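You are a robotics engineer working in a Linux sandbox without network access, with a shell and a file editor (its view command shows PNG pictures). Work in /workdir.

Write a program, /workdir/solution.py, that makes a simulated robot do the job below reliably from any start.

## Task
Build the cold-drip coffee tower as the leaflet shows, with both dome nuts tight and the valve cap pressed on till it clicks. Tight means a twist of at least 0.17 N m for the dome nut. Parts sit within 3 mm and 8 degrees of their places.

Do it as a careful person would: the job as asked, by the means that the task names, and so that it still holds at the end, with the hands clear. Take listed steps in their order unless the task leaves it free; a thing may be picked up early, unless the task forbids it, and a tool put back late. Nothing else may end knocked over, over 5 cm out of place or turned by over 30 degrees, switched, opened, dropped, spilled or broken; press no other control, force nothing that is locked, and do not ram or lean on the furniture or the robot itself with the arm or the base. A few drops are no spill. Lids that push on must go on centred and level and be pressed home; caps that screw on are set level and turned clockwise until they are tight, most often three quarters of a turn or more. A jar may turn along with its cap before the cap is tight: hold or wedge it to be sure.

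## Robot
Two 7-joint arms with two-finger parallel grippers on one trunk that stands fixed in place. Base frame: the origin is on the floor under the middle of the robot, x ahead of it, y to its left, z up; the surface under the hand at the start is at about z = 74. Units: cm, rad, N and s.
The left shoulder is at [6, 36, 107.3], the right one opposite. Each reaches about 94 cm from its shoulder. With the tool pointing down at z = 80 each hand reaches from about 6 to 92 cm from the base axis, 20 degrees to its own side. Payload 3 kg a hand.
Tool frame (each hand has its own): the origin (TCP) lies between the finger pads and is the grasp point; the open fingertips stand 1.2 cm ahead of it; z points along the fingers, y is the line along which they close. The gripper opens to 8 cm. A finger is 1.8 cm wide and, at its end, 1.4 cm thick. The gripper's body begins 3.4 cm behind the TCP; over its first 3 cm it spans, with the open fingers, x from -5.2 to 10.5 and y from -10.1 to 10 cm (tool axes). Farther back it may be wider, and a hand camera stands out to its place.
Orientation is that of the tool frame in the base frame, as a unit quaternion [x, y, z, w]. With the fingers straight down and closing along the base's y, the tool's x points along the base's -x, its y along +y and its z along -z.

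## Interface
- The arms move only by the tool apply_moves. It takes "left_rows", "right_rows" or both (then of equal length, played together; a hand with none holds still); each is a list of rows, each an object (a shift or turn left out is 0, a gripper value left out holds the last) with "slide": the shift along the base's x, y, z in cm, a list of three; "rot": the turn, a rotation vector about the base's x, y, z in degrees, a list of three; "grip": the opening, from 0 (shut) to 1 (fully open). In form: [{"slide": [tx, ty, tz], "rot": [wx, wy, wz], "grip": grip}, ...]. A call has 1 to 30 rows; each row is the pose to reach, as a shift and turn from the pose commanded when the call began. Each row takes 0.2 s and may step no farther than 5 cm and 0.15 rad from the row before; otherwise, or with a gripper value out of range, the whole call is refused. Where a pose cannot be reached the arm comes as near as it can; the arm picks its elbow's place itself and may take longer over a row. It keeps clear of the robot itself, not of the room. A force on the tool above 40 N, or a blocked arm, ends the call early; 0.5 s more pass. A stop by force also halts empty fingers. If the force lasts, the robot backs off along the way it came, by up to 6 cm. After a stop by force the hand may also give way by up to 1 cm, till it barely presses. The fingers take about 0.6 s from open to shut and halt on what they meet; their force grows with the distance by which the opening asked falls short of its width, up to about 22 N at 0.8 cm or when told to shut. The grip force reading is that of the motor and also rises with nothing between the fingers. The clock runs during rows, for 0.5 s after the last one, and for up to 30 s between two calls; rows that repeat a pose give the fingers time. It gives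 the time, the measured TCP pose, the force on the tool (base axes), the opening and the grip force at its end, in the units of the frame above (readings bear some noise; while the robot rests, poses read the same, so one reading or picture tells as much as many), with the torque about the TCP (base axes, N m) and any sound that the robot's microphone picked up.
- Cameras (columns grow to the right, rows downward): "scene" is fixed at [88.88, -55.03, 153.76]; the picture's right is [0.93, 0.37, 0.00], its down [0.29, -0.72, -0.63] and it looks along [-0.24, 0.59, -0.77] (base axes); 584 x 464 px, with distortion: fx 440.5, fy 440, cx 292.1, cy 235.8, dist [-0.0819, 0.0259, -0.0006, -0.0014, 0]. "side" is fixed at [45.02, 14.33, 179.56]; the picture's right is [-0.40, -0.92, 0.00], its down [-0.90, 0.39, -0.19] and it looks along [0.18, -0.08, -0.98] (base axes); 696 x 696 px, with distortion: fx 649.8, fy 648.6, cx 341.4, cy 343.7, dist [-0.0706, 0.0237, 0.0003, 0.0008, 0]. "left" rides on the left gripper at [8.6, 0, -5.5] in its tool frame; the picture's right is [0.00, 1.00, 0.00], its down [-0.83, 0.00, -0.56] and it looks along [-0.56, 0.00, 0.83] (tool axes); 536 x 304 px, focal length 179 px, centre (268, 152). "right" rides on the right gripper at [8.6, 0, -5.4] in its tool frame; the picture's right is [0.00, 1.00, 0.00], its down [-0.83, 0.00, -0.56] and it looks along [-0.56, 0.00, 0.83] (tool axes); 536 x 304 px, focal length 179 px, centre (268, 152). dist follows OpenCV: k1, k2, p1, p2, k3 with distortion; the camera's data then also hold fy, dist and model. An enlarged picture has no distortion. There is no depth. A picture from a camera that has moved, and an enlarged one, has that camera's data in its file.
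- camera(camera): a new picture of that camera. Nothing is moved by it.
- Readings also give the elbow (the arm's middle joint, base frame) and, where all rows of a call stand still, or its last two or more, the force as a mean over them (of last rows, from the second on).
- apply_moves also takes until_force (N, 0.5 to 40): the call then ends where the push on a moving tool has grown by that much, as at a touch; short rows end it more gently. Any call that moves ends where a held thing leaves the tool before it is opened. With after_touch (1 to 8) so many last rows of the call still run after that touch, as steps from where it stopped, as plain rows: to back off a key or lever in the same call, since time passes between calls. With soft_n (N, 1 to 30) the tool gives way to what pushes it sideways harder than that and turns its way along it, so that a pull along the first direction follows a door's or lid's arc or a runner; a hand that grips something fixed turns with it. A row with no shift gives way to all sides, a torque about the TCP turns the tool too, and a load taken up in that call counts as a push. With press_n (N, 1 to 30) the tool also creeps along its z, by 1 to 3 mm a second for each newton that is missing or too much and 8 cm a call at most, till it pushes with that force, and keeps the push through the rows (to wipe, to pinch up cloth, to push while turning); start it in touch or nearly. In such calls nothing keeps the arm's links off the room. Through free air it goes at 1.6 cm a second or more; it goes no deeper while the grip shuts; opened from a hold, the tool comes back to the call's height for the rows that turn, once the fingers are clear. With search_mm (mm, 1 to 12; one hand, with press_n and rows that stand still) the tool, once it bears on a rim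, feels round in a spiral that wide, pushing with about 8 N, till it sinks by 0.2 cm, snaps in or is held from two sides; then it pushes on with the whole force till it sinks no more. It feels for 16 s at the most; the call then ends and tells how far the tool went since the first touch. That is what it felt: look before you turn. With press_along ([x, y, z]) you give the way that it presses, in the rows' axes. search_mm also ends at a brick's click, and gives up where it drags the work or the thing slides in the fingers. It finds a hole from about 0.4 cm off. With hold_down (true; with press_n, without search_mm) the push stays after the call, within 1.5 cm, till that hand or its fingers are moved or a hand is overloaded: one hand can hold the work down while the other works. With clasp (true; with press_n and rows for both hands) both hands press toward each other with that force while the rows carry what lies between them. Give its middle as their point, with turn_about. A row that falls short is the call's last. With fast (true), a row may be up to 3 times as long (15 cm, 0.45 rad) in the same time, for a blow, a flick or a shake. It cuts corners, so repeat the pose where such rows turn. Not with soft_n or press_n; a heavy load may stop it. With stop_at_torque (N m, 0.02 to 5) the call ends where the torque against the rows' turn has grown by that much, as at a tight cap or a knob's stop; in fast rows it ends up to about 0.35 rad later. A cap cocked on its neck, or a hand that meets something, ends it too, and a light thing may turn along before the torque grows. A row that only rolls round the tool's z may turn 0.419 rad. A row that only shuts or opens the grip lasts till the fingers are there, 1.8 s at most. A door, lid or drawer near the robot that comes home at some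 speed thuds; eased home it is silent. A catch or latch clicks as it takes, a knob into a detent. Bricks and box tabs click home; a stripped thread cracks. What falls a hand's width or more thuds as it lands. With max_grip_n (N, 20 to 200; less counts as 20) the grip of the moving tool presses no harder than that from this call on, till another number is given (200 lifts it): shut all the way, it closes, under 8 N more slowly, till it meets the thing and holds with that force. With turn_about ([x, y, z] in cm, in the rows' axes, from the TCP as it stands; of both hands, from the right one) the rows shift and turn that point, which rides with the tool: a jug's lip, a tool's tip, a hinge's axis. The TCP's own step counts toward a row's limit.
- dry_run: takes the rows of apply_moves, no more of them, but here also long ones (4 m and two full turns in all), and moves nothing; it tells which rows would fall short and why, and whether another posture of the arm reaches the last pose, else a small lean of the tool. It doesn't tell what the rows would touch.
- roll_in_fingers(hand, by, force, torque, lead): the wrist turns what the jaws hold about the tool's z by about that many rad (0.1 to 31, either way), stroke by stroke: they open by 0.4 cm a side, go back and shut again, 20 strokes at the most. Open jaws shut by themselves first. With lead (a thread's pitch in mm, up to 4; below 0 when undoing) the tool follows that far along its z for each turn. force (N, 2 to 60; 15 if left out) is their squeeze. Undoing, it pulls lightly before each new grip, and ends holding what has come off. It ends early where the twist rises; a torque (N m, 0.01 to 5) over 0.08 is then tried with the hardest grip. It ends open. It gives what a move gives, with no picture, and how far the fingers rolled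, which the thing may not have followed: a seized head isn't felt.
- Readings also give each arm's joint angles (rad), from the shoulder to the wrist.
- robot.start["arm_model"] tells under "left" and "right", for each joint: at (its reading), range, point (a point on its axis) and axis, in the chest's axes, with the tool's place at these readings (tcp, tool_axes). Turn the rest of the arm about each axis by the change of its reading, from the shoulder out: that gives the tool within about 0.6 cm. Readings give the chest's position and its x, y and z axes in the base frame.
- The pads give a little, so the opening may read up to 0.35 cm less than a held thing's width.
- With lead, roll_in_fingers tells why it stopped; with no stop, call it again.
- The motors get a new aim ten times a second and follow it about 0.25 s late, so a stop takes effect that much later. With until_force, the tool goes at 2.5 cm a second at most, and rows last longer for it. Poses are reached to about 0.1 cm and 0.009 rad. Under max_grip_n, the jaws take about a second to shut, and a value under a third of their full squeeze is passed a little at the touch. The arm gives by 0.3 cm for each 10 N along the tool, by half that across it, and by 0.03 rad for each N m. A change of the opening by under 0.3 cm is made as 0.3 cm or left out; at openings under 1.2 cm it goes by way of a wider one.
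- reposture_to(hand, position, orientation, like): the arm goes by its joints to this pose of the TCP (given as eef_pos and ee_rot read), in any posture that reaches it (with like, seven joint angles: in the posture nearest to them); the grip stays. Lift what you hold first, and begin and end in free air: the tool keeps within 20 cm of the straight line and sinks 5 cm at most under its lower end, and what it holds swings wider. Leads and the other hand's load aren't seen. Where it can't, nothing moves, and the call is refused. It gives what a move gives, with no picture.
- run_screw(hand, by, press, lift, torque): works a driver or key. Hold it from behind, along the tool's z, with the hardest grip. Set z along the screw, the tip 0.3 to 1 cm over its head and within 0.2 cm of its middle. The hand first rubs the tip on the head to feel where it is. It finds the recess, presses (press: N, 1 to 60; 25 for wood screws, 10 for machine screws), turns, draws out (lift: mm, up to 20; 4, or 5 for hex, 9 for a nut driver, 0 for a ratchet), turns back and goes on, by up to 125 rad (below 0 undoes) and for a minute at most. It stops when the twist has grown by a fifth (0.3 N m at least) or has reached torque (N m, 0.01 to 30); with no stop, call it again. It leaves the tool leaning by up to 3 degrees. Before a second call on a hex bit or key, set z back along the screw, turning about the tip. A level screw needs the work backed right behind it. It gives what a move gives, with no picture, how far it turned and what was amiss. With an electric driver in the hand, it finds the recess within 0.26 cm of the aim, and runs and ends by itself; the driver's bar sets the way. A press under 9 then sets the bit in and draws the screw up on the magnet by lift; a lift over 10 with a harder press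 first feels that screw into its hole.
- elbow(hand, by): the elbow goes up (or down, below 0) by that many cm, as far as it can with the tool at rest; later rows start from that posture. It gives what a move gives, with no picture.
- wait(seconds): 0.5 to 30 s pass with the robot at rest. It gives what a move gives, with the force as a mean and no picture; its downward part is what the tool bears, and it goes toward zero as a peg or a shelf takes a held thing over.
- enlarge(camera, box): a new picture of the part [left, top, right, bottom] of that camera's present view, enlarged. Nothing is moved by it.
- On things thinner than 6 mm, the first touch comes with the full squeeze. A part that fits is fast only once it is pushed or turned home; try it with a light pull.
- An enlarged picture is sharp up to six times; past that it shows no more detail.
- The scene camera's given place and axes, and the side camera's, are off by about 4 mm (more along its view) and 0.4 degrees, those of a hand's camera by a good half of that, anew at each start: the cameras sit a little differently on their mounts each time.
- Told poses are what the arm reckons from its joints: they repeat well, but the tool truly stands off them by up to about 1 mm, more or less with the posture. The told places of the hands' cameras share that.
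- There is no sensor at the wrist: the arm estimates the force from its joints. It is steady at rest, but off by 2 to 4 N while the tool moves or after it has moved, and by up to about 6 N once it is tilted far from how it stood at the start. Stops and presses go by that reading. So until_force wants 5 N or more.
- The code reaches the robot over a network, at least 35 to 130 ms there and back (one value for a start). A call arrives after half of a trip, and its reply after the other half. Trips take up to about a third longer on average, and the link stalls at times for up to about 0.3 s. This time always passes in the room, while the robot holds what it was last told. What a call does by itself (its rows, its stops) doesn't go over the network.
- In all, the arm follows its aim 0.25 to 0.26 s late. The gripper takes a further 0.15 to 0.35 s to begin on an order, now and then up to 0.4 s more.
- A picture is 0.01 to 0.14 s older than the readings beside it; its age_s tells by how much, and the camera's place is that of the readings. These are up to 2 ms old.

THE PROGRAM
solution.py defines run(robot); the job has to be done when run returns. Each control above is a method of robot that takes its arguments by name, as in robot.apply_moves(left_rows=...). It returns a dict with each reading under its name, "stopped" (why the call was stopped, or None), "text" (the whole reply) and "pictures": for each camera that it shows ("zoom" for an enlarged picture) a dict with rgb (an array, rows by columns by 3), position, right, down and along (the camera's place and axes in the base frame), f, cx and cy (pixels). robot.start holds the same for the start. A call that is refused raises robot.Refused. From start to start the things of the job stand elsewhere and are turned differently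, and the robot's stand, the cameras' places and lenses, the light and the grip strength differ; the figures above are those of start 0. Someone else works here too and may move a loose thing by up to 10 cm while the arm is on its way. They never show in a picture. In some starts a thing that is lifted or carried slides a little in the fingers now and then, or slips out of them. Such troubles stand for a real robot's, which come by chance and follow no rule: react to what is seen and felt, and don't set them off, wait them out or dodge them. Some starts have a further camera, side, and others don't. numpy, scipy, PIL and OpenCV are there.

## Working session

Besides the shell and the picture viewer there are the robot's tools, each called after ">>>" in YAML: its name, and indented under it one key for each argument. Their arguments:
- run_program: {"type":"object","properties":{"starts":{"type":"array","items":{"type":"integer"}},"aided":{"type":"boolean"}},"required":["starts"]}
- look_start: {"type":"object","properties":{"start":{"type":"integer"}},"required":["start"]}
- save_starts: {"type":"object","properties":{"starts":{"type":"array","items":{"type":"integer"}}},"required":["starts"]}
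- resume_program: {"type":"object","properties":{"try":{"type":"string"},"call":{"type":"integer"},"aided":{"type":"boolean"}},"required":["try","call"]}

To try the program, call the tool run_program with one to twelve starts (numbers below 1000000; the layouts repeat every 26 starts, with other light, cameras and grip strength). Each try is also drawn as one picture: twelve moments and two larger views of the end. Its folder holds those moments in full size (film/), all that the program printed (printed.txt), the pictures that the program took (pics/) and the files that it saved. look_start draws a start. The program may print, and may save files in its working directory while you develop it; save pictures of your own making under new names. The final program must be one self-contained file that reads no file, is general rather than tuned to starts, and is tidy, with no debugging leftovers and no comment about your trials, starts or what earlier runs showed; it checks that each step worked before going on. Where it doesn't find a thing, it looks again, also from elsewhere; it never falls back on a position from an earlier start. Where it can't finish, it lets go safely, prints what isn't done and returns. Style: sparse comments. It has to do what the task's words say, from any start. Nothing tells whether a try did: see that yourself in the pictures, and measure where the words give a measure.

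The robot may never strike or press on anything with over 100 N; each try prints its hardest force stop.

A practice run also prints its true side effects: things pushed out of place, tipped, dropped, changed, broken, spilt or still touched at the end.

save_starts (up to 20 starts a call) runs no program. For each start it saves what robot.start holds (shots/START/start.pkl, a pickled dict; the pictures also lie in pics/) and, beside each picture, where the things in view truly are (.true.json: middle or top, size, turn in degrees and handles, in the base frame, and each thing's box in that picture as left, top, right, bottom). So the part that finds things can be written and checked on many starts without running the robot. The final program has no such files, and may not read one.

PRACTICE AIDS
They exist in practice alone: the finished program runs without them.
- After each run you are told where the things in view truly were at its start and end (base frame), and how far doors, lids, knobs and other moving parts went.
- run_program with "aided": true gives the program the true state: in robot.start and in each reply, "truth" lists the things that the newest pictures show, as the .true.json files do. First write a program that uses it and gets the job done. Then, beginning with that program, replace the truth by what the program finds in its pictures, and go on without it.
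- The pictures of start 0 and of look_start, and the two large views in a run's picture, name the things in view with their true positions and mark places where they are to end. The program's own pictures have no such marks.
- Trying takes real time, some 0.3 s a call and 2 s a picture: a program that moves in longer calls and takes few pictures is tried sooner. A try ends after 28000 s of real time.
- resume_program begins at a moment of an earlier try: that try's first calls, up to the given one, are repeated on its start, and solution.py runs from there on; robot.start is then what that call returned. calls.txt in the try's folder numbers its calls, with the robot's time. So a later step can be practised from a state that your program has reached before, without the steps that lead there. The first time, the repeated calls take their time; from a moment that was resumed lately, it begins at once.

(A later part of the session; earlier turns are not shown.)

```bash
cd /workdir; wc -l dev/p*_*.py
```

```text
  149 dev/p1_geom.py
  152 dev/p2_parts.py
  228 dev/p3_view.py
  268 dev/p4_find.py
  214 dev/p5_arm.py
  165 dev/p6_plan.py
  115 dev/p7_rig.py
  192 dev/p8_world.py
  448 dev/p9_build.py
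 1931 total
```

```bash
cd /workdir; cat dev/p1_geom.py dev/p2_parts.py
```

```text
"""Builds the cold-drip coffee tower with two arms. Units: cm, degrees, N."""
from collections import Counter
from contextlib import suppress
from copy import copy
from dataclasses import dataclass, replace
from functools import cache
from itertools import accumulate, product

import cv2
import numpy as np
from scipy.spatial.distance import cdist
from scipy.spatial.transform import Rotation

TABLE = 74.0
HANDS = ('left', 'right')
X, Y, Z = np.eye(3)
DOWN = np.diag([-1.0, 1.0, -1.0])
CAMERA_AT, CAMERA_AXIS = np.array([8.6, 0, -5.5]), np.array([-0.562, 0, 0.827])


class Trouble(Exception):
    """A step did not work out."""


# ---------------------------------------------------------------- geometry

def unit(v):
    return v / (np.linalg.norm(v, axis=-1, keepdims=True) + 1e-12)


def spin(axis, degrees):
    return Rotation.from_rotvec(np.multiply.outer(np.radians(degrees), axis)).as_matrix()


def pose(p=(0, 0, 0), R=np.eye(3)):
    T = np.zeros(np.broadcast_shapes(np.shape(p)[:-1], np.shape(R)[:-2]) + (4, 4))
    T[..., :3, :3], T[..., :3, 3], T[..., 3, 3] = R, p, 1
    return T


def inverse(T):
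    R = np.swapaxes(T[..., :3, :3], -1, -2)
    return pose(-(R @ T[..., :3, 3:])[..., 0], R)


def carry(T, points):
    return np.asarray(points, float) @ np.swapaxes(T[..., :3, :3], -1, -2) + (
        T[..., None, :3, 3] if np.ndim(points) > 1 else T[..., :3, 3])


def shifted(T, by):
    return pose(T[..., :3, 3] + by, T[..., :3, :3])


def lifted(T, z):
    return shifted(T, max(z - T[2, 3], 0) * Z)


def turned(T, R, about):
    return pose(R @ (T[:3, 3] - about) + about, R @ T[:3, :3])


def rotvec(R):
    return Rotation.from_matrix(R.reshape(-1, 3, 3)).as_rotvec().reshape(R.shape[:-1])


def difference(A, B):
    """Shift and rotation vector that lead from pose A to pose B."""
    return B[..., :3, 3] - A[..., :3, 3], rotvec(B[..., :3, :3] @ np.swapaxes(A[..., :3, :3], -1, -2))


def between(A, B, share):
    d, w = difference(A, B)
    return pose(A[:3, 3] + np.outer(share, d), Rotation.from_rotvec(np.outer(share, w)).as_matrix() @ A[:3, :3])


def angle(a, b):
    return np.degrees(np.arccos(np.clip(np.sum(unit(a) * unit(b), -1), -1, 1)))


def yaw_of(T):
    return np.degrees(np.arctan2(T[1, 0], T[0, 0]))


@dataclass(frozen=True)
class Solid:
    """Upright prism with half sides a, b and corner radius r. Its edges say what a picture
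    shows of it: t(op), b(ottom), s(ides), or only its o(utline)."""
    a: float
    b: float
    r: float
    z0: float
    z1: float
    tone: str
    edges: str = 'tbs'
    x: float = 0.0
    y: float = 0.0
    holes: tuple = ()

    @property
    def clear(self):
        return self.tone == 'glass' or self.tone in RINGS

    def rim(self, step):
        """Points round the prism, with their outward normals."""
        a, b, points, normals = self.a - self.r, self.b - self.r, [], []
        corners = np.array([[a, b], [-a, b], [-a, -b], [a, -b], [a, b]])
        for k in range(4):
            n = int(np.ceil(self.r * np.pi / 2 / min(step, 0.3 * self.r + 1e-6)))
            m = int(np.ceil(np.abs(corners[k + 1] - corners[k]).sum() / step))
            share = np.r_[np.zeros(n), (np.arange(m) + 0.5) / max(m, 1)]
            phi = np.pi / 2 * (k + np.r_[(np.arange(n) + 0.5) / max(n, 1), np.ones(m)])
            normals.append(np.c_[np.cos(phi), np.sin(phi)])
            points.append(corners[k] + np.outer(share, corners[k + 1] - corners[k]) + self.r * normals[-1])
        return np.vstack(points) + (self.x, self.y), np.vstack(normals)

    def distance(self, points):
        d = np.abs(points[..., :2] - (self.x, self.y)) - (self.a - self.r, self.b - self.r)
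        side = np.hypot(*np.moveaxis(np.maximum(d, 0), -1, 0)) + np.minimum(d.max(-1), 0) - self.r
        end = np.maximum(self.z0 - points[..., 2], points[..., 2] - self.z1)
        return np.hypot(np.maximum(side, 0), np.maximum(end, 0)) + np.minimum(np.maximum(side, end), 0)

    def span(self, eye, rays, grow):
        """Where the rays from the eye enter and leave the prism."""
        sides = 20 if self.r else 4
        phi = np.arange(sides) * 2 * np.pi / sides
        normals = np.vstack([np.c_[np.cos(phi), np.sin(phi), 0 * phi], Z, -Z])
        reach = np.abs(normals[:-2, :2]) @ (self.a - self.r, self.b - self.r) + 0.988 * self.r
        room = np.r_[reach, self.z1, -self.z0] + grow - normals @ (eye - (self.x, self.y, 0))
        rate = rays @ normals.T
        t = room / np.where(np.abs(rate) < 1e-9, 1e-9, rate)
        return np.where(rate <= -1e-9, t, 0).max(1), np.where(rate > -1e-9, t, np.inf).min(1)

    def blocks(self, eye, rays, grow, end=1.0):
        enter, leave = self.span(eye, rays, grow)
        leave = np.minimum(leave, end)
        hit = enter < leave
        for hole in self.holes:
            first, last = hole.span(eye, rays, 0.05)
            hit &= (first > enter) | (last < leave)
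        return hit


def block(a, b, z0, z1, tone, edges='tbs', r=0.0, **more):
    return Solid(a, b, r, z0, z1, tone, edges, **more)


def disc(r, z0, z1, tone, edges='tbs', **more):
    return Solid(r, r, r, z0, z1, tone, edges, **more)


# ---------------------------------------------------------------- the kit

POST_X = 6.8
NOZZLE = (disc(0.35, 0, 0.8, 'brass', 'o'), disc(1.35, 1.15, 2.6, 'brass', 'bs'))
SHAPES = {
    'base': (block(9.5, 5, 0.08, 2.8, 'white', holes=(disc(3.05, 2.3, 2.8, '', 't'),)),
             block(0.5, 0.5, 2.8, 4.2, 'brass', x=POST_X), block(0.5, 0.5, 2.8, 4.2, 'brass', x=-POST_X)),
    'flask': (disc(2.9, 0.1, 5.6, 'glass', 'bs'), disc(2.92, 4.4, 4.9, 'green', 'tb'),
              disc(2.35, 5.6, 7.8, 'glass', 't')),
    'funnel': (disc(1.95, 0, 0.2, 'white', '', holes=(disc(0.45, 0, 0.2, '', 't'),)),
               disc(2.6, 0.85, 1.62, 'white', 'o', holes=(disc(2.3, 0.85, 1.62, '', ''),))),
    'lower post': (block(1, 1, 0.08, 11.0, 'dark'), block(0.5, 0.5, 11.0, 13.7, 'dark', 'ts')),
    'shelf': (block(8.5, 2.8, 0, 1.2, 'dark', r=0.9, holes=(
        disc(1.46, 0, 1.2, ''), block(0.62, 0.62, 0, 1.2, '', x=POST_X), block(0.62, 0.62, 0, 1.2, '', x=-POST_X))),),
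    'glass': NOZZLE + (disc(2.6, 2.6, 8.4, 'glass'), disc(2.62, 6.95, 7.4, 'red', 'tb')),
    'filter': (disc(2.2, 0, 0.6, 'grain', 'o'), disc(0.3, 0.6, 3.1, 'white', ''), disc(0.68, 3.1, 4.42, 'black', 'o')),
    'sieve': (disc(2.2, 0, 0.6, 'white', ''), disc(2.75, 0.6, 1.46, 'white', holes=(disc(2.45, 0.8, 1.46, '', 't'),))),
    'upper post': (block(1, 1, 0.08, 10.0, 'dark'), block(0.5, 0.5, 10.0, 11.0, 'dark', 'ts'),
                   disc(0.25, 11.0, 12.2, 'brass', 'ts')),
    'nut': (disc(1.22, 0.04, 1.33, 'brass', 'o'), disc(0.9, 1.33, 1.55, 'brass', 'o'), disc(0.4, 1.55, 1.8, 'brass', '')),
    'tank': NOZZLE + (disc(2.9, 2.6, 9.6, 'glass'), disc(2.92, 8.0, 8.5, 'blue', 'tb')),
    'needle': (disc(0.4, 0.6, 5.8, 'brass', 's'), disc(0.6, 5.9, 10.5, 'brass', 'o'),
               disc(0.45, 10.5, 10.8, 'brass', 't'), disc(0.15, 0, 0.6, 'brass', '')),
    'lid': (disc(2.52, 0, 0.7, 'dark', 'o', holes=(disc(0.68, 0, 0.7, '', ''),)),
            disc(2.9, 0.7, 1.6, 'dark', holes=(disc(0.68, 0.7, 1.6, '', 't'),))),
    'cap': (disc(1.2, 0, 1.8, 'black'),),
    'holder': (block(8.5, 3.5, 0, 3.5, 'oak', holes=(disc(1.45, 0, 3.5, '', 't', x=4.6),
                                                     disc(1.45, 0, 3.5, '', 't', x=-4.6))),),
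    'rest': (block(0.5, 7.85, 0, 1.4, 'oak', x=4.1), block(0.5, 7.85, 0, 1.4, 'oak', x=-4.1),
             block(3.6, 0.8, 0, 0.6, 'oak')),
    'rack': (block(11.3, 3.2, 0, 1.0, 'oak'), block(2.1, 3.2, 1.0, 3.5, 'oak', x=9.2),
             *(block(0.5, 0.5, 1.0, 2.4, '', '', x=x) for x in (-9.2, -4.6, 0.0, 4.6))),
    'leaflet': (block(14.85, 21, 0, 0.1, 'white', 't'), block(9, 19, -12, -0.2, '', '')),
}
RACKED = (('lower post', -9.2, 1.0), ('lower post', -4.6, 1.0), ('upper post', 0.0, 1.0),
          ('upper post', 4.6, 1.0), ('needle', 9.3, 0.4))
SHAPES['full rack'] = SHAPES['rack'][:2] + tuple(replace(s, x=x, z0=max(s.z0 + z, 1.0), z1=s.z1 + z + 0.1)
                                                 for kind, x, z in RACKED for s in SHAPES[kind])
ROUND = ('flask', 'funnel', 'glass', 'filter', 'sieve', 'nut', 'tank', 'needle', 'lid', 'cap')
VESSELS = ('glass', 'tank')
RINGS = ('green', 'blue', 'red')


@dataclass(frozen=True)
class Grip:
    """How a part is held, how far it goes into its seat, and how far above that it is let go."""
    width: float
    heights: tuple
    depth: float
    gap: float = 1.6
    offsets: tuple = (0,)
    drop: float = 0.0
    stand: float = 0.0


GRIPS = {
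    'flask': Grip(5.8, (5.0, 5.6, 3.5), 1.2), 'funnel': Grip(5.2, (1.6, 1.9), 0.8),
    'lower post': Grip(2.0, (10.6, 8.0), 1.5, 1.0), 'shelf': Grip(5.6, (1.45, 1.7, 2.0), 2.7, 0.9, (0, 3, -3, 6, -6)),
    'glass': Grip(5.2, (6.8, 7.6, 3.8), 2.6), 'filter': Grip(1.36, (4.7, 5.0), 3.4, 0.9, drop=2.1),
    'sieve': Grip(5.5, (1.55, 1.85), 0.6), 'upper post': Grip(2.0, (9.5, 7.0), 1.5, 1.0),
    'nut': Grip(2.5, (1.62, 1.78), 1.0, 1.2, stand=0.65), 'tank': Grip(5.8, (8.0, 8.8, 3.8), 2.6),
    'needle': Grip(1.2, (10.2, 8.5), 8.4, 1.2), 'lid': Grip(5.8, (1.95, 2.15), 3.1),
    'cap': Grip(2.4, (1.45, 1.75), 1.0, stand=0.6),
}
# The leaflet's steps: each part with its place over the base, along it and above the table.
STEPS = (('flask', 0, 2.3), ('funnel', 0, 9.3), ('lower post', 1, 2.8), ('lower post', -1, 2.8),
         ('shelf', 0, 13.8), ('glass', 0, 12.4), ('filter', 0, 15.45), ('sieve', 0, 20.2),
         ('upper post', 1, 15.0), ('upper post', -1, 15.0), ('shelf', 0, 25.0), ('nut', 1, 26.2),
         ('nut', -1, 26.2), ('tank', 0, 23.6), ('needle', 0, 24.8), ('lid', 0, 32.5), ('cap', 0, 34.6))
# What each step's part is set on, counted from the base as 0.
PARENTS = ((0,), (1,), (0,), (0,), (3, 4), (5,), (6,), (6,), (5,), (5,), (9, 10), (9,), (10,), (11,), (14,),
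           (15, 14), (15,))


class Body:
    """A thing with its pose, and the pose from which it was last picked up. Its worth is the merit
    that it had when it was found: 0 where it is known by touch, and infinite where it is in doubt."""

    def __init__(self, kind, T=None, solids=None):
        self.kind, self.T, self.origin, self.worth = kind, T, T, 0.95
        self.solids = solids or SHAPES[kind]
        self.height = max(s.z1 for s in self.solids)
        self.width = max(np.hypot(abs(s.x) + s.a - s.r, abs(s.y) + s.b - s.r) + s.r for s in self.solids)
        self.radius = np.hypot(self.width, self.height / 2)

    def at(self, T):
        return Body(self.kind, T, self.solids)

    @property
    def centre(self):
        return self.T[:3, 3] + self.T[:3, 2] * self.height / 2

    @property
    def fair_share(self):
        """The least share of its edges that pictures bear out where the body truly is."""
        return 0.3 if any(s.tone in ('glass', 'grain') for s in self.solids) else 0.42

    def distance(self, points):
        local = (points - self.T[:3, 3]) @ self.T[:3, :3]
        return np.min([solid.distance(local) for solid in self.solids], 0)

    def skin(self):
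        return np.vstack([carry(self.T, np.insert(s.rim(1.5)[0][::2 if s.r == s.a else 1], 2, z, 1))
                          for s in self.solids for z in np.linspace(s.z0, s.z1, 2 + int((s.z1 - s.z0) / 2.5))])

    def hull(self, solid, step=2.0, grow=0.0):
        xy, normal = solid.rim(step)
        if not solid.r:
            xy, normal = np.array(list(product((1, -1), (1, -1)))), 0
            xy = xy * (solid.a + grow, solid.b + grow) + (solid.x, solid.y)
        return carry(self.T, [[*p, z] for p in xy + grow * normal for z in (solid.z0, solid.z1)])

    def hides(self, eye, points, grow=-0.04, end=1.0, glass=False):
        hit, middle = np.zeros(len(points), bool), self.centre - eye
        near = np.square(unit(points - eye) @ middle) > middle @ middle - (self.radius + 0.5) ** 2
        if near.any():
            back = inverse(self.T)
            for solid in self.solids:
                if glass or not solid.clear:
                    hit[near] |= solid.blocks(carry(back, eye), (points[near] - eye) @ self.T[:3, :3], grow, end)
        return hit

    def edges(self, eye, step):
        """The edges seen from the eye: points, outward directions, tones, and which lie on the outline."""
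        local, found = carry(inverse(self.T), eye), []

        def add(s, points, along, middle):
            out = unit(np.cross(along, points - local))
            out *= np.sign(np.sum(out * (points - middle), 1, keepdims=True) + 1e-9)
            found.append((points, out, np.full(len(points), s.tone, 'U5'), np.full(len(points), s.edges == 'o')))

        for s in self.solids + tuple(hole for s in self.solids for hole in s.holes):
            middle, (xy, normal) = np.array([s.x, s.y, (s.z0 + s.z1) / 2]), s.rim(step)
            for letter, z in (('t', s.z1), ('b', s.z0)):
                if letter in s.edges or s.edges == 'o':
                    add(s, np.c_[xy, np.full(len(xy), z)], np.c_[-normal[:, 1], normal[:, 0], 0 * xy[:, 0]], middle)
            if ('s' in s.edges or s.edges == 'o') and s.r in (0, s.a):
                feet = np.array(list(product((s.a, -s.a), (s.b, -s.b))))
                if s.r:
                    to = local[:2] - middle[:2]
                    phi = np.arctan2(to[1], to[0]) + np.array([1, -1]) * np.arccos(s.r / max(s.r, np.hypot(*to)))
                    feet = s.r * np.c_[np.cos(phi), np.sin(phi)]
                seen = (s.z1 - s.z0) * max(np.sin(np.radians(angle(local - middle, Z))), 0.2)
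                zs = np.linspace(s.z0, s.z1, 2 * int(np.ceil(seen / step)) + 1)[1::2]
                add(s, np.array([[x + s.x, y + s.y, z] for x, y in feet for z in zs]), Z, middle)
        points, out, tone, smooth = (np.concatenate(part) for part in zip(*found))
        points, out = carry(self.T, points), out @ self.T[:3, :3].T
        outline = ~self.hides(eye, points + 0.05 * out, 0, np.inf, glass=True)
        keep = (outline | ~smooth) & ~self.hides(eye, points)
        return points[keep], out[keep], tone[keep], outline[keep]
```

```bash
cd /workdir; cat dev/p3_view.py
```

```text
# ---------------------------------------------------------------- pictures

def sample(image, uv):
    flat = np.ascontiguousarray(uv, np.float32).reshape(-1, 2)
    rows = np.vstack([flat, np.zeros((1024 - len(flat) % 1024, 2), np.float32)]).reshape(-1, 1024, 2)
    values = cv2.remap(image, rows, None, cv2.INTER_LINEAR)
    return values.reshape((-1,) + image.shape[2:])[:len(flat)].reshape(uv.shape[:-1] + image.shape[2:])


def blur(image, sigma):
    return cv2.GaussianBlur(image, (0, 0), sigma)


def mosaic(wide, tiles):
    """Joins enlarged pictures, each brought to the exposure of the wide one."""
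    (h, w), k = tiles[0]['rgb'].shape[:2], wide['f'] / tiles[0]['f']
    cx, cy = (max(tile[c] for tile in tiles) for c in ('cx', 'cy'))
    corners = [(round(cx - tile['cx']), round(cy - tile['cy'])) for tile in tiles]
    rgb = np.zeros((max(v for _, v in corners) + h, max(u for u, _ in corners) + w, 3), np.float32)
    for tile, (u, v) in zip(tiles, corners):
        to_wide = np.array([[k, 0, wide['cx'] - k * tile['cx']], [0, k, wide['cy'] - k * tile['cy']]])
        same = cv2.warpAffine(wide['rgb'], to_wide, (w, h), flags=cv2.WARP_INVERSE_MAP | cv2.INTER_LINEAR)
        rgb[v:v + h, u:u + w] = tile['rgb'] * np.median((same + 1.0) / (tile['rgb'] + 1.0), (0, 1))
    return dict(tiles[0], rgb=rgb, cx=cx, cy=cy)


# Mean and spread of each material's colour, against that of the wooden table.
TONES = {
    'table': ((-0.08, 0.01, 0.0), (0.22, 0.07, 0.09)),
    'white': ((0.1, -0.3, 0.55), (0.45, 0.15, 0.18)),
    'grain': ((-0.15, -0.19, 0.38), (0.25, 0.09, 0.12)),
    'glass': ((-0.22, -0.2, 0.38), (0.2, 0.12, 0.2)),
    'black': ((-0.9, -0.28, 0.58), (0.35, 0.15, 0.25)),
    'dark': ((-0.95, 0.2, 0.15), (0.4, 0.18, 0.3)),
    'oak': ((-0.45, 0.2, 0.0), (0.3, 0.1, 0.13)),
    'brass': ((-0.4, 0.26, -0.85), (0.4, 0.2, 0.35)),
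    'green': ((-0.65, -0.42, 0.2), (0.3, 0.14, 0.17)),
    'blue': ((-0.6, -0.62, 1.1), (0.3, 0.22, 0.3)),
    'red': ((-0.75, 0.45, 0.1), (0.35, 0.25, 0.35)),
}
WOOD = np.array([0.56, -0.83], np.float32)
LEVELS = np.float32(4096)


def likeness(image, mean, spread):
    return np.exp(np.square(image - np.float32(mean)) @ (-0.5 / np.square(np.float32(spread))))


class View:
    """A picture as log brightness and two log colour ratios, with its camera."""

    def __init__(self, picture, mount=np.eye(4), screens=()):
        red, green, blue = np.moveaxis(np.log(picture['rgb'].astype(np.float32) + 16), 2, 0)
        self.image = np.int16(LEVELS * np.dstack([green, 2 * (red - green), 2 * (blue - green)]))
        self.told = pose(picture['position'], np.array([picture[k] for k in ('right', 'down', 'along')]).T)
        self.T = self.told @ mount
        self.f, self.centre = picture['f'], np.array([picture['cx'], picture['cy']]) - 0.5
        self.size = np.array(self.image.shape[1::-1])
        self.screens, self.slack, self.cache = screens, np.zeros((0, 6)), {}

    @property
    def eye(self):
        return self.T[:3, 3]

    def project(self, points):
        local = (points - self.eye) @ self.T[:3, :3]
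        return self.centre + self.f * local[..., :2] / np.maximum(local[..., 2:], 1e-3)

    def shows(self, uv, margin=3):
        return np.all((uv > margin) & (uv < self.size - 1 - margin), -1)

    def scale(self, point):
        return self.f / max((point - self.eye) @ self.T[:3, 2], 1e-3)

    def on_plane(self, uv, z):
        rays = np.insert((uv - self.centre) / self.f, 2, 1, -1) @ self.T[:3, :3].T
        return self.eye + rays * (z - self.eye[2]) / np.minimum(rays[..., 2:], -1e-3)

    def smooth(self, sigma):
        if sigma not in self.cache:
            self.cache[sigma] = blur(self.image, sigma)
        return self.cache[sigma]

    def tone(self, name):
        """How much each pixel looks like that material rather than like the table, from 0 to 255."""
        if name not in self.cache:
            small = cv2.resize(self.image, None, fx=1 / 8, fy=1 / 8, interpolation=cv2.INTER_AREA) / LEVELS
            weight = likeness(small[..., 1:], WOOD, (0.12, 0.12))[..., None] + 1e-6
            table = overall = np.sum(small * weight, (0, 1)) / weight.sum()
            for _ in range(4):
                weight = likeness(small - table, (0.1, 0, 0), (0.3, 0.09, 0.12))[..., None]
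                table = (blur(small * weight, self.f / 70) + 0.03 * overall) / (
                    blur(weight, self.f / 70)[..., None] + 0.03)
            even = blur(self.image, 1.4) / LEVELS - cv2.resize(table, tuple(self.size))
            rival = likeness(even, *TONES['table']) + 0.06
            for tone, colour in TONES.items():
                like = likeness(even, *colour)
                self.cache[tone] = np.uint8(255 * like / (like + rival))
        return self.cache[name]

    def cover(self, bodies):
        """For each pixel, the height of the topmost of these bodies there."""
        heights = np.zeros(self.size[::-1], np.float32)
        hulls = [(body.hull(s, grow=0.1), body) for body in list(bodies) + list(self.screens) for s in body.solids]
        for points, body in sorted(hulls, key=lambda pair: pair[0][:, 2].max()):
            if ((points - self.eye) @ self.T[:3, 2]).min() > 1:
                outline = cv2.convexHull(np.round(self.project(points)).astype(np.int32))
                cv2.fillConvexPoly(heights, outline, 0.0 if body.kind == 'leaflet' else points[:, 2].max())
        return heights

    def edges(self, body, others, step):
        """The body's edges that this picture shows, with their pixels and normals in the picture."""
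        points, out, tone, outline = body.edges(self.eye, step)
        uv = self.project(points)
        keep = self.shows(uv)
        for other, grow in [(o, -0.04) for o in others] + [(o, 0.15) for o in self.screens]:
            keep &= ~other.hides(self.eye, points, grow)
        along = np.cross(out, unit(points - self.eye))
        tangent = unit(self.project(points + 0.01 * along) - uv)
        normal = tangent[:, ::-1] * (1, -1)
        normal *= np.sign(np.sum(normal * (self.project(points + 0.01 * out) - uv), 1, keepdims=True))
        return points[keep], uv[keep], normal[keep], tone[keep], outline[keep]

    def slopes(self, uv, normal, reach, sigma):
        """Strength of the colour change along each normal, pixel by pixel."""
        steps = np.arange(-reach - 1, reach + 2)
        line = uv[:, None] + steps[:, None] * normal[:, None]
        side = 1.5 * normal[:, None, ::-1] * (1, -1)
        values = sum(sample(self.smooth(sigma), np.clip(line + k * side, 0, self.size - 1)) / (3 * LEVELS)
                     for k in (-1, 0, 1))
        return np.linalg.norm(values[:, 2:] - values[:, :-2], axis=2) * sigma


def nearest_edges(slopes, guess, width):
    """Per line: where the most telling edge near the guess lies, and how far to trust it."""
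    reach = slopes.shape[1] // 2
    steps = np.arange(1 - reach, reach)
    left, middle, right = slopes[:, :-2], slopes[:, 1:-1], slopes[:, 2:]
    strength = middle ** 2 / (middle ** 2 + 0.09 ** 2) * ((middle >= left) & (middle > right))
    where = steps + 0.5 * (left - right) / np.minimum(left - 2 * middle + right, -1e-6)
    trust = strength * np.exp(-0.5 * ((where - guess[:, None]) / width[:, None]) ** 2)
    best = np.arange(len(slopes)), np.argmax(trust * (1 + middle), 1)
    return where[best], trust[best]


def pixel_rates(view, points, normal, motions):
    """How far edge points move along their normals for each motion (turn, shift about the origin)."""
    moved = points[None] + 1e-3 * (np.cross(motions[:, None, :3], points[None]) + motions[:, None, 3:])
    return 1e3 * np.sum((view.project(moved) - view.project(points)) * normal, 2).T


def motions_at(point, turns=(), shifts=()):
    """Small motions, each one standard deviation long: turns in degrees about the point, and shifts."""
    return np.array([np.r_[np.radians(w), np.cross(point, np.radians(w))] for w in turns]
                    + [np.r_[0, 0, 0, d] for d in shifts])


def moved_by(T, motion):
    steps = 8
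    step = pose(motion[3:] / steps + np.cross(motion[:3], motion[3:]) / (2 * steps ** 2),
                Rotation.from_rotvec(motion[:3] / steps).as_matrix())
    return np.linalg.matrix_power(step, steps) @ T


def solve_edges(rates, slopes, scale, start, reach):
    """Robust fit of the motions to the edges; the motions count in standard deviations."""
    step = np.zeros(rates.shape[1])
    for width in np.geomspace(reach, 0.035, 7):
        width = np.maximum(width * scale, 0.8)
        where, trust = nearest_edges(slopes, rates @ step, width)
        weight = trust / np.maximum(0.12 * scale, 1.5 * width) ** 2
        normal = rates.T @ (rates * weight[:, None]) + np.eye(len(step))
        step = np.linalg.solve(normal, rates.T @ (weight * where) - start)
    return step, trust


def fit(body, views, others, motions, reach=0.25):
    """Moves the body till its edges lie on those in the pictures. Gives the share of them that does."""
    views = [copy(view) for view in views]
    slack = np.vstack([np.zeros((0, 6))] + [view.slack for view in views])
    total, share = np.zeros(len(motions) + len(slack)), 0.0
    for reach in (reach, min(reach, 0.12)):
        rows = []
        for view in views:
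            scale = view.scale(body.centre)
            points, uv, normal, _, _ = view.edges(body, others, 0.2)
            if len(points):
                rates = pixel_rates(view, points, normal, np.vstack([motions, slack * view.slack.any()]))
                rows.append((rates, view.slopes(uv, normal, 30, 1.4 if scale > 25 else 0.9), np.full(len(uv), scale)))
        if not rows:
            return 0.0
        step, trust = solve_edges(*(np.concatenate(part) for part in zip(*rows)), total, reach)
        total, share = total + step, trust.mean()
        body.T = moved_by(body.T, step[:len(motions)] @ motions)
        for view in views:
            view.T = moved_by(view.T, -step[len(motions):] @ slack * view.slack.any())
    return share


def best_fit(body, guesses, views, others, motions, reach):
    """Fits the body from where it is thought to be and from other poses, which have to do better."""
    tries = [body.at(T) for T in [body.T] + guesses]
    shares = np.array([fit(seen, views, others, motions, reach) for seen in tries])
    best = np.argmax(shares - 0.06 * (np.arange(len(tries)) > 0))
    body.T = tries[best].T
    return shares[best]


def calibrate(base, views, others):
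    """Finds how a camera sits on its mount from views of the base."""
    mount, total = np.eye(4), np.zeros(9)
    own = motions_at(np.zeros(3), 0.1 * np.eye(3), 0.08 * np.eye(3))
    motions = motions_at(base.centre, [Z], [0.6 * X, 0.6 * Y])
    for reach in (0.5, 0.25, 0.1):
        rows = []
        for view in views:
            view.T, scale = view.told @ mount, view.scale(base.centre)
            points, uv, normal, _, _ = view.edges(base, others, 0.3)
            turns, shifts = own[:, :3] @ view.T[:3, :3].T, own[:, 3:] @ view.T[:3, :3].T
            both = np.vstack([motions, -np.c_[turns, shifts + np.cross(view.eye, turns)]])
            rows.append((pixel_rates(view, points, normal, both), view.slopes(uv, normal, 30, 0.9),
                         np.full(len(points), scale)))
        step, trust = solve_edges(*(np.concatenate(part) for part in zip(*rows)), total, reach)
        total += step
        base.T, mount = moved_by(base.T, step[:3] @ motions), mount @ moved_by(np.eye(4), step[3:] @ own)
    return mount, trust.mean()
```

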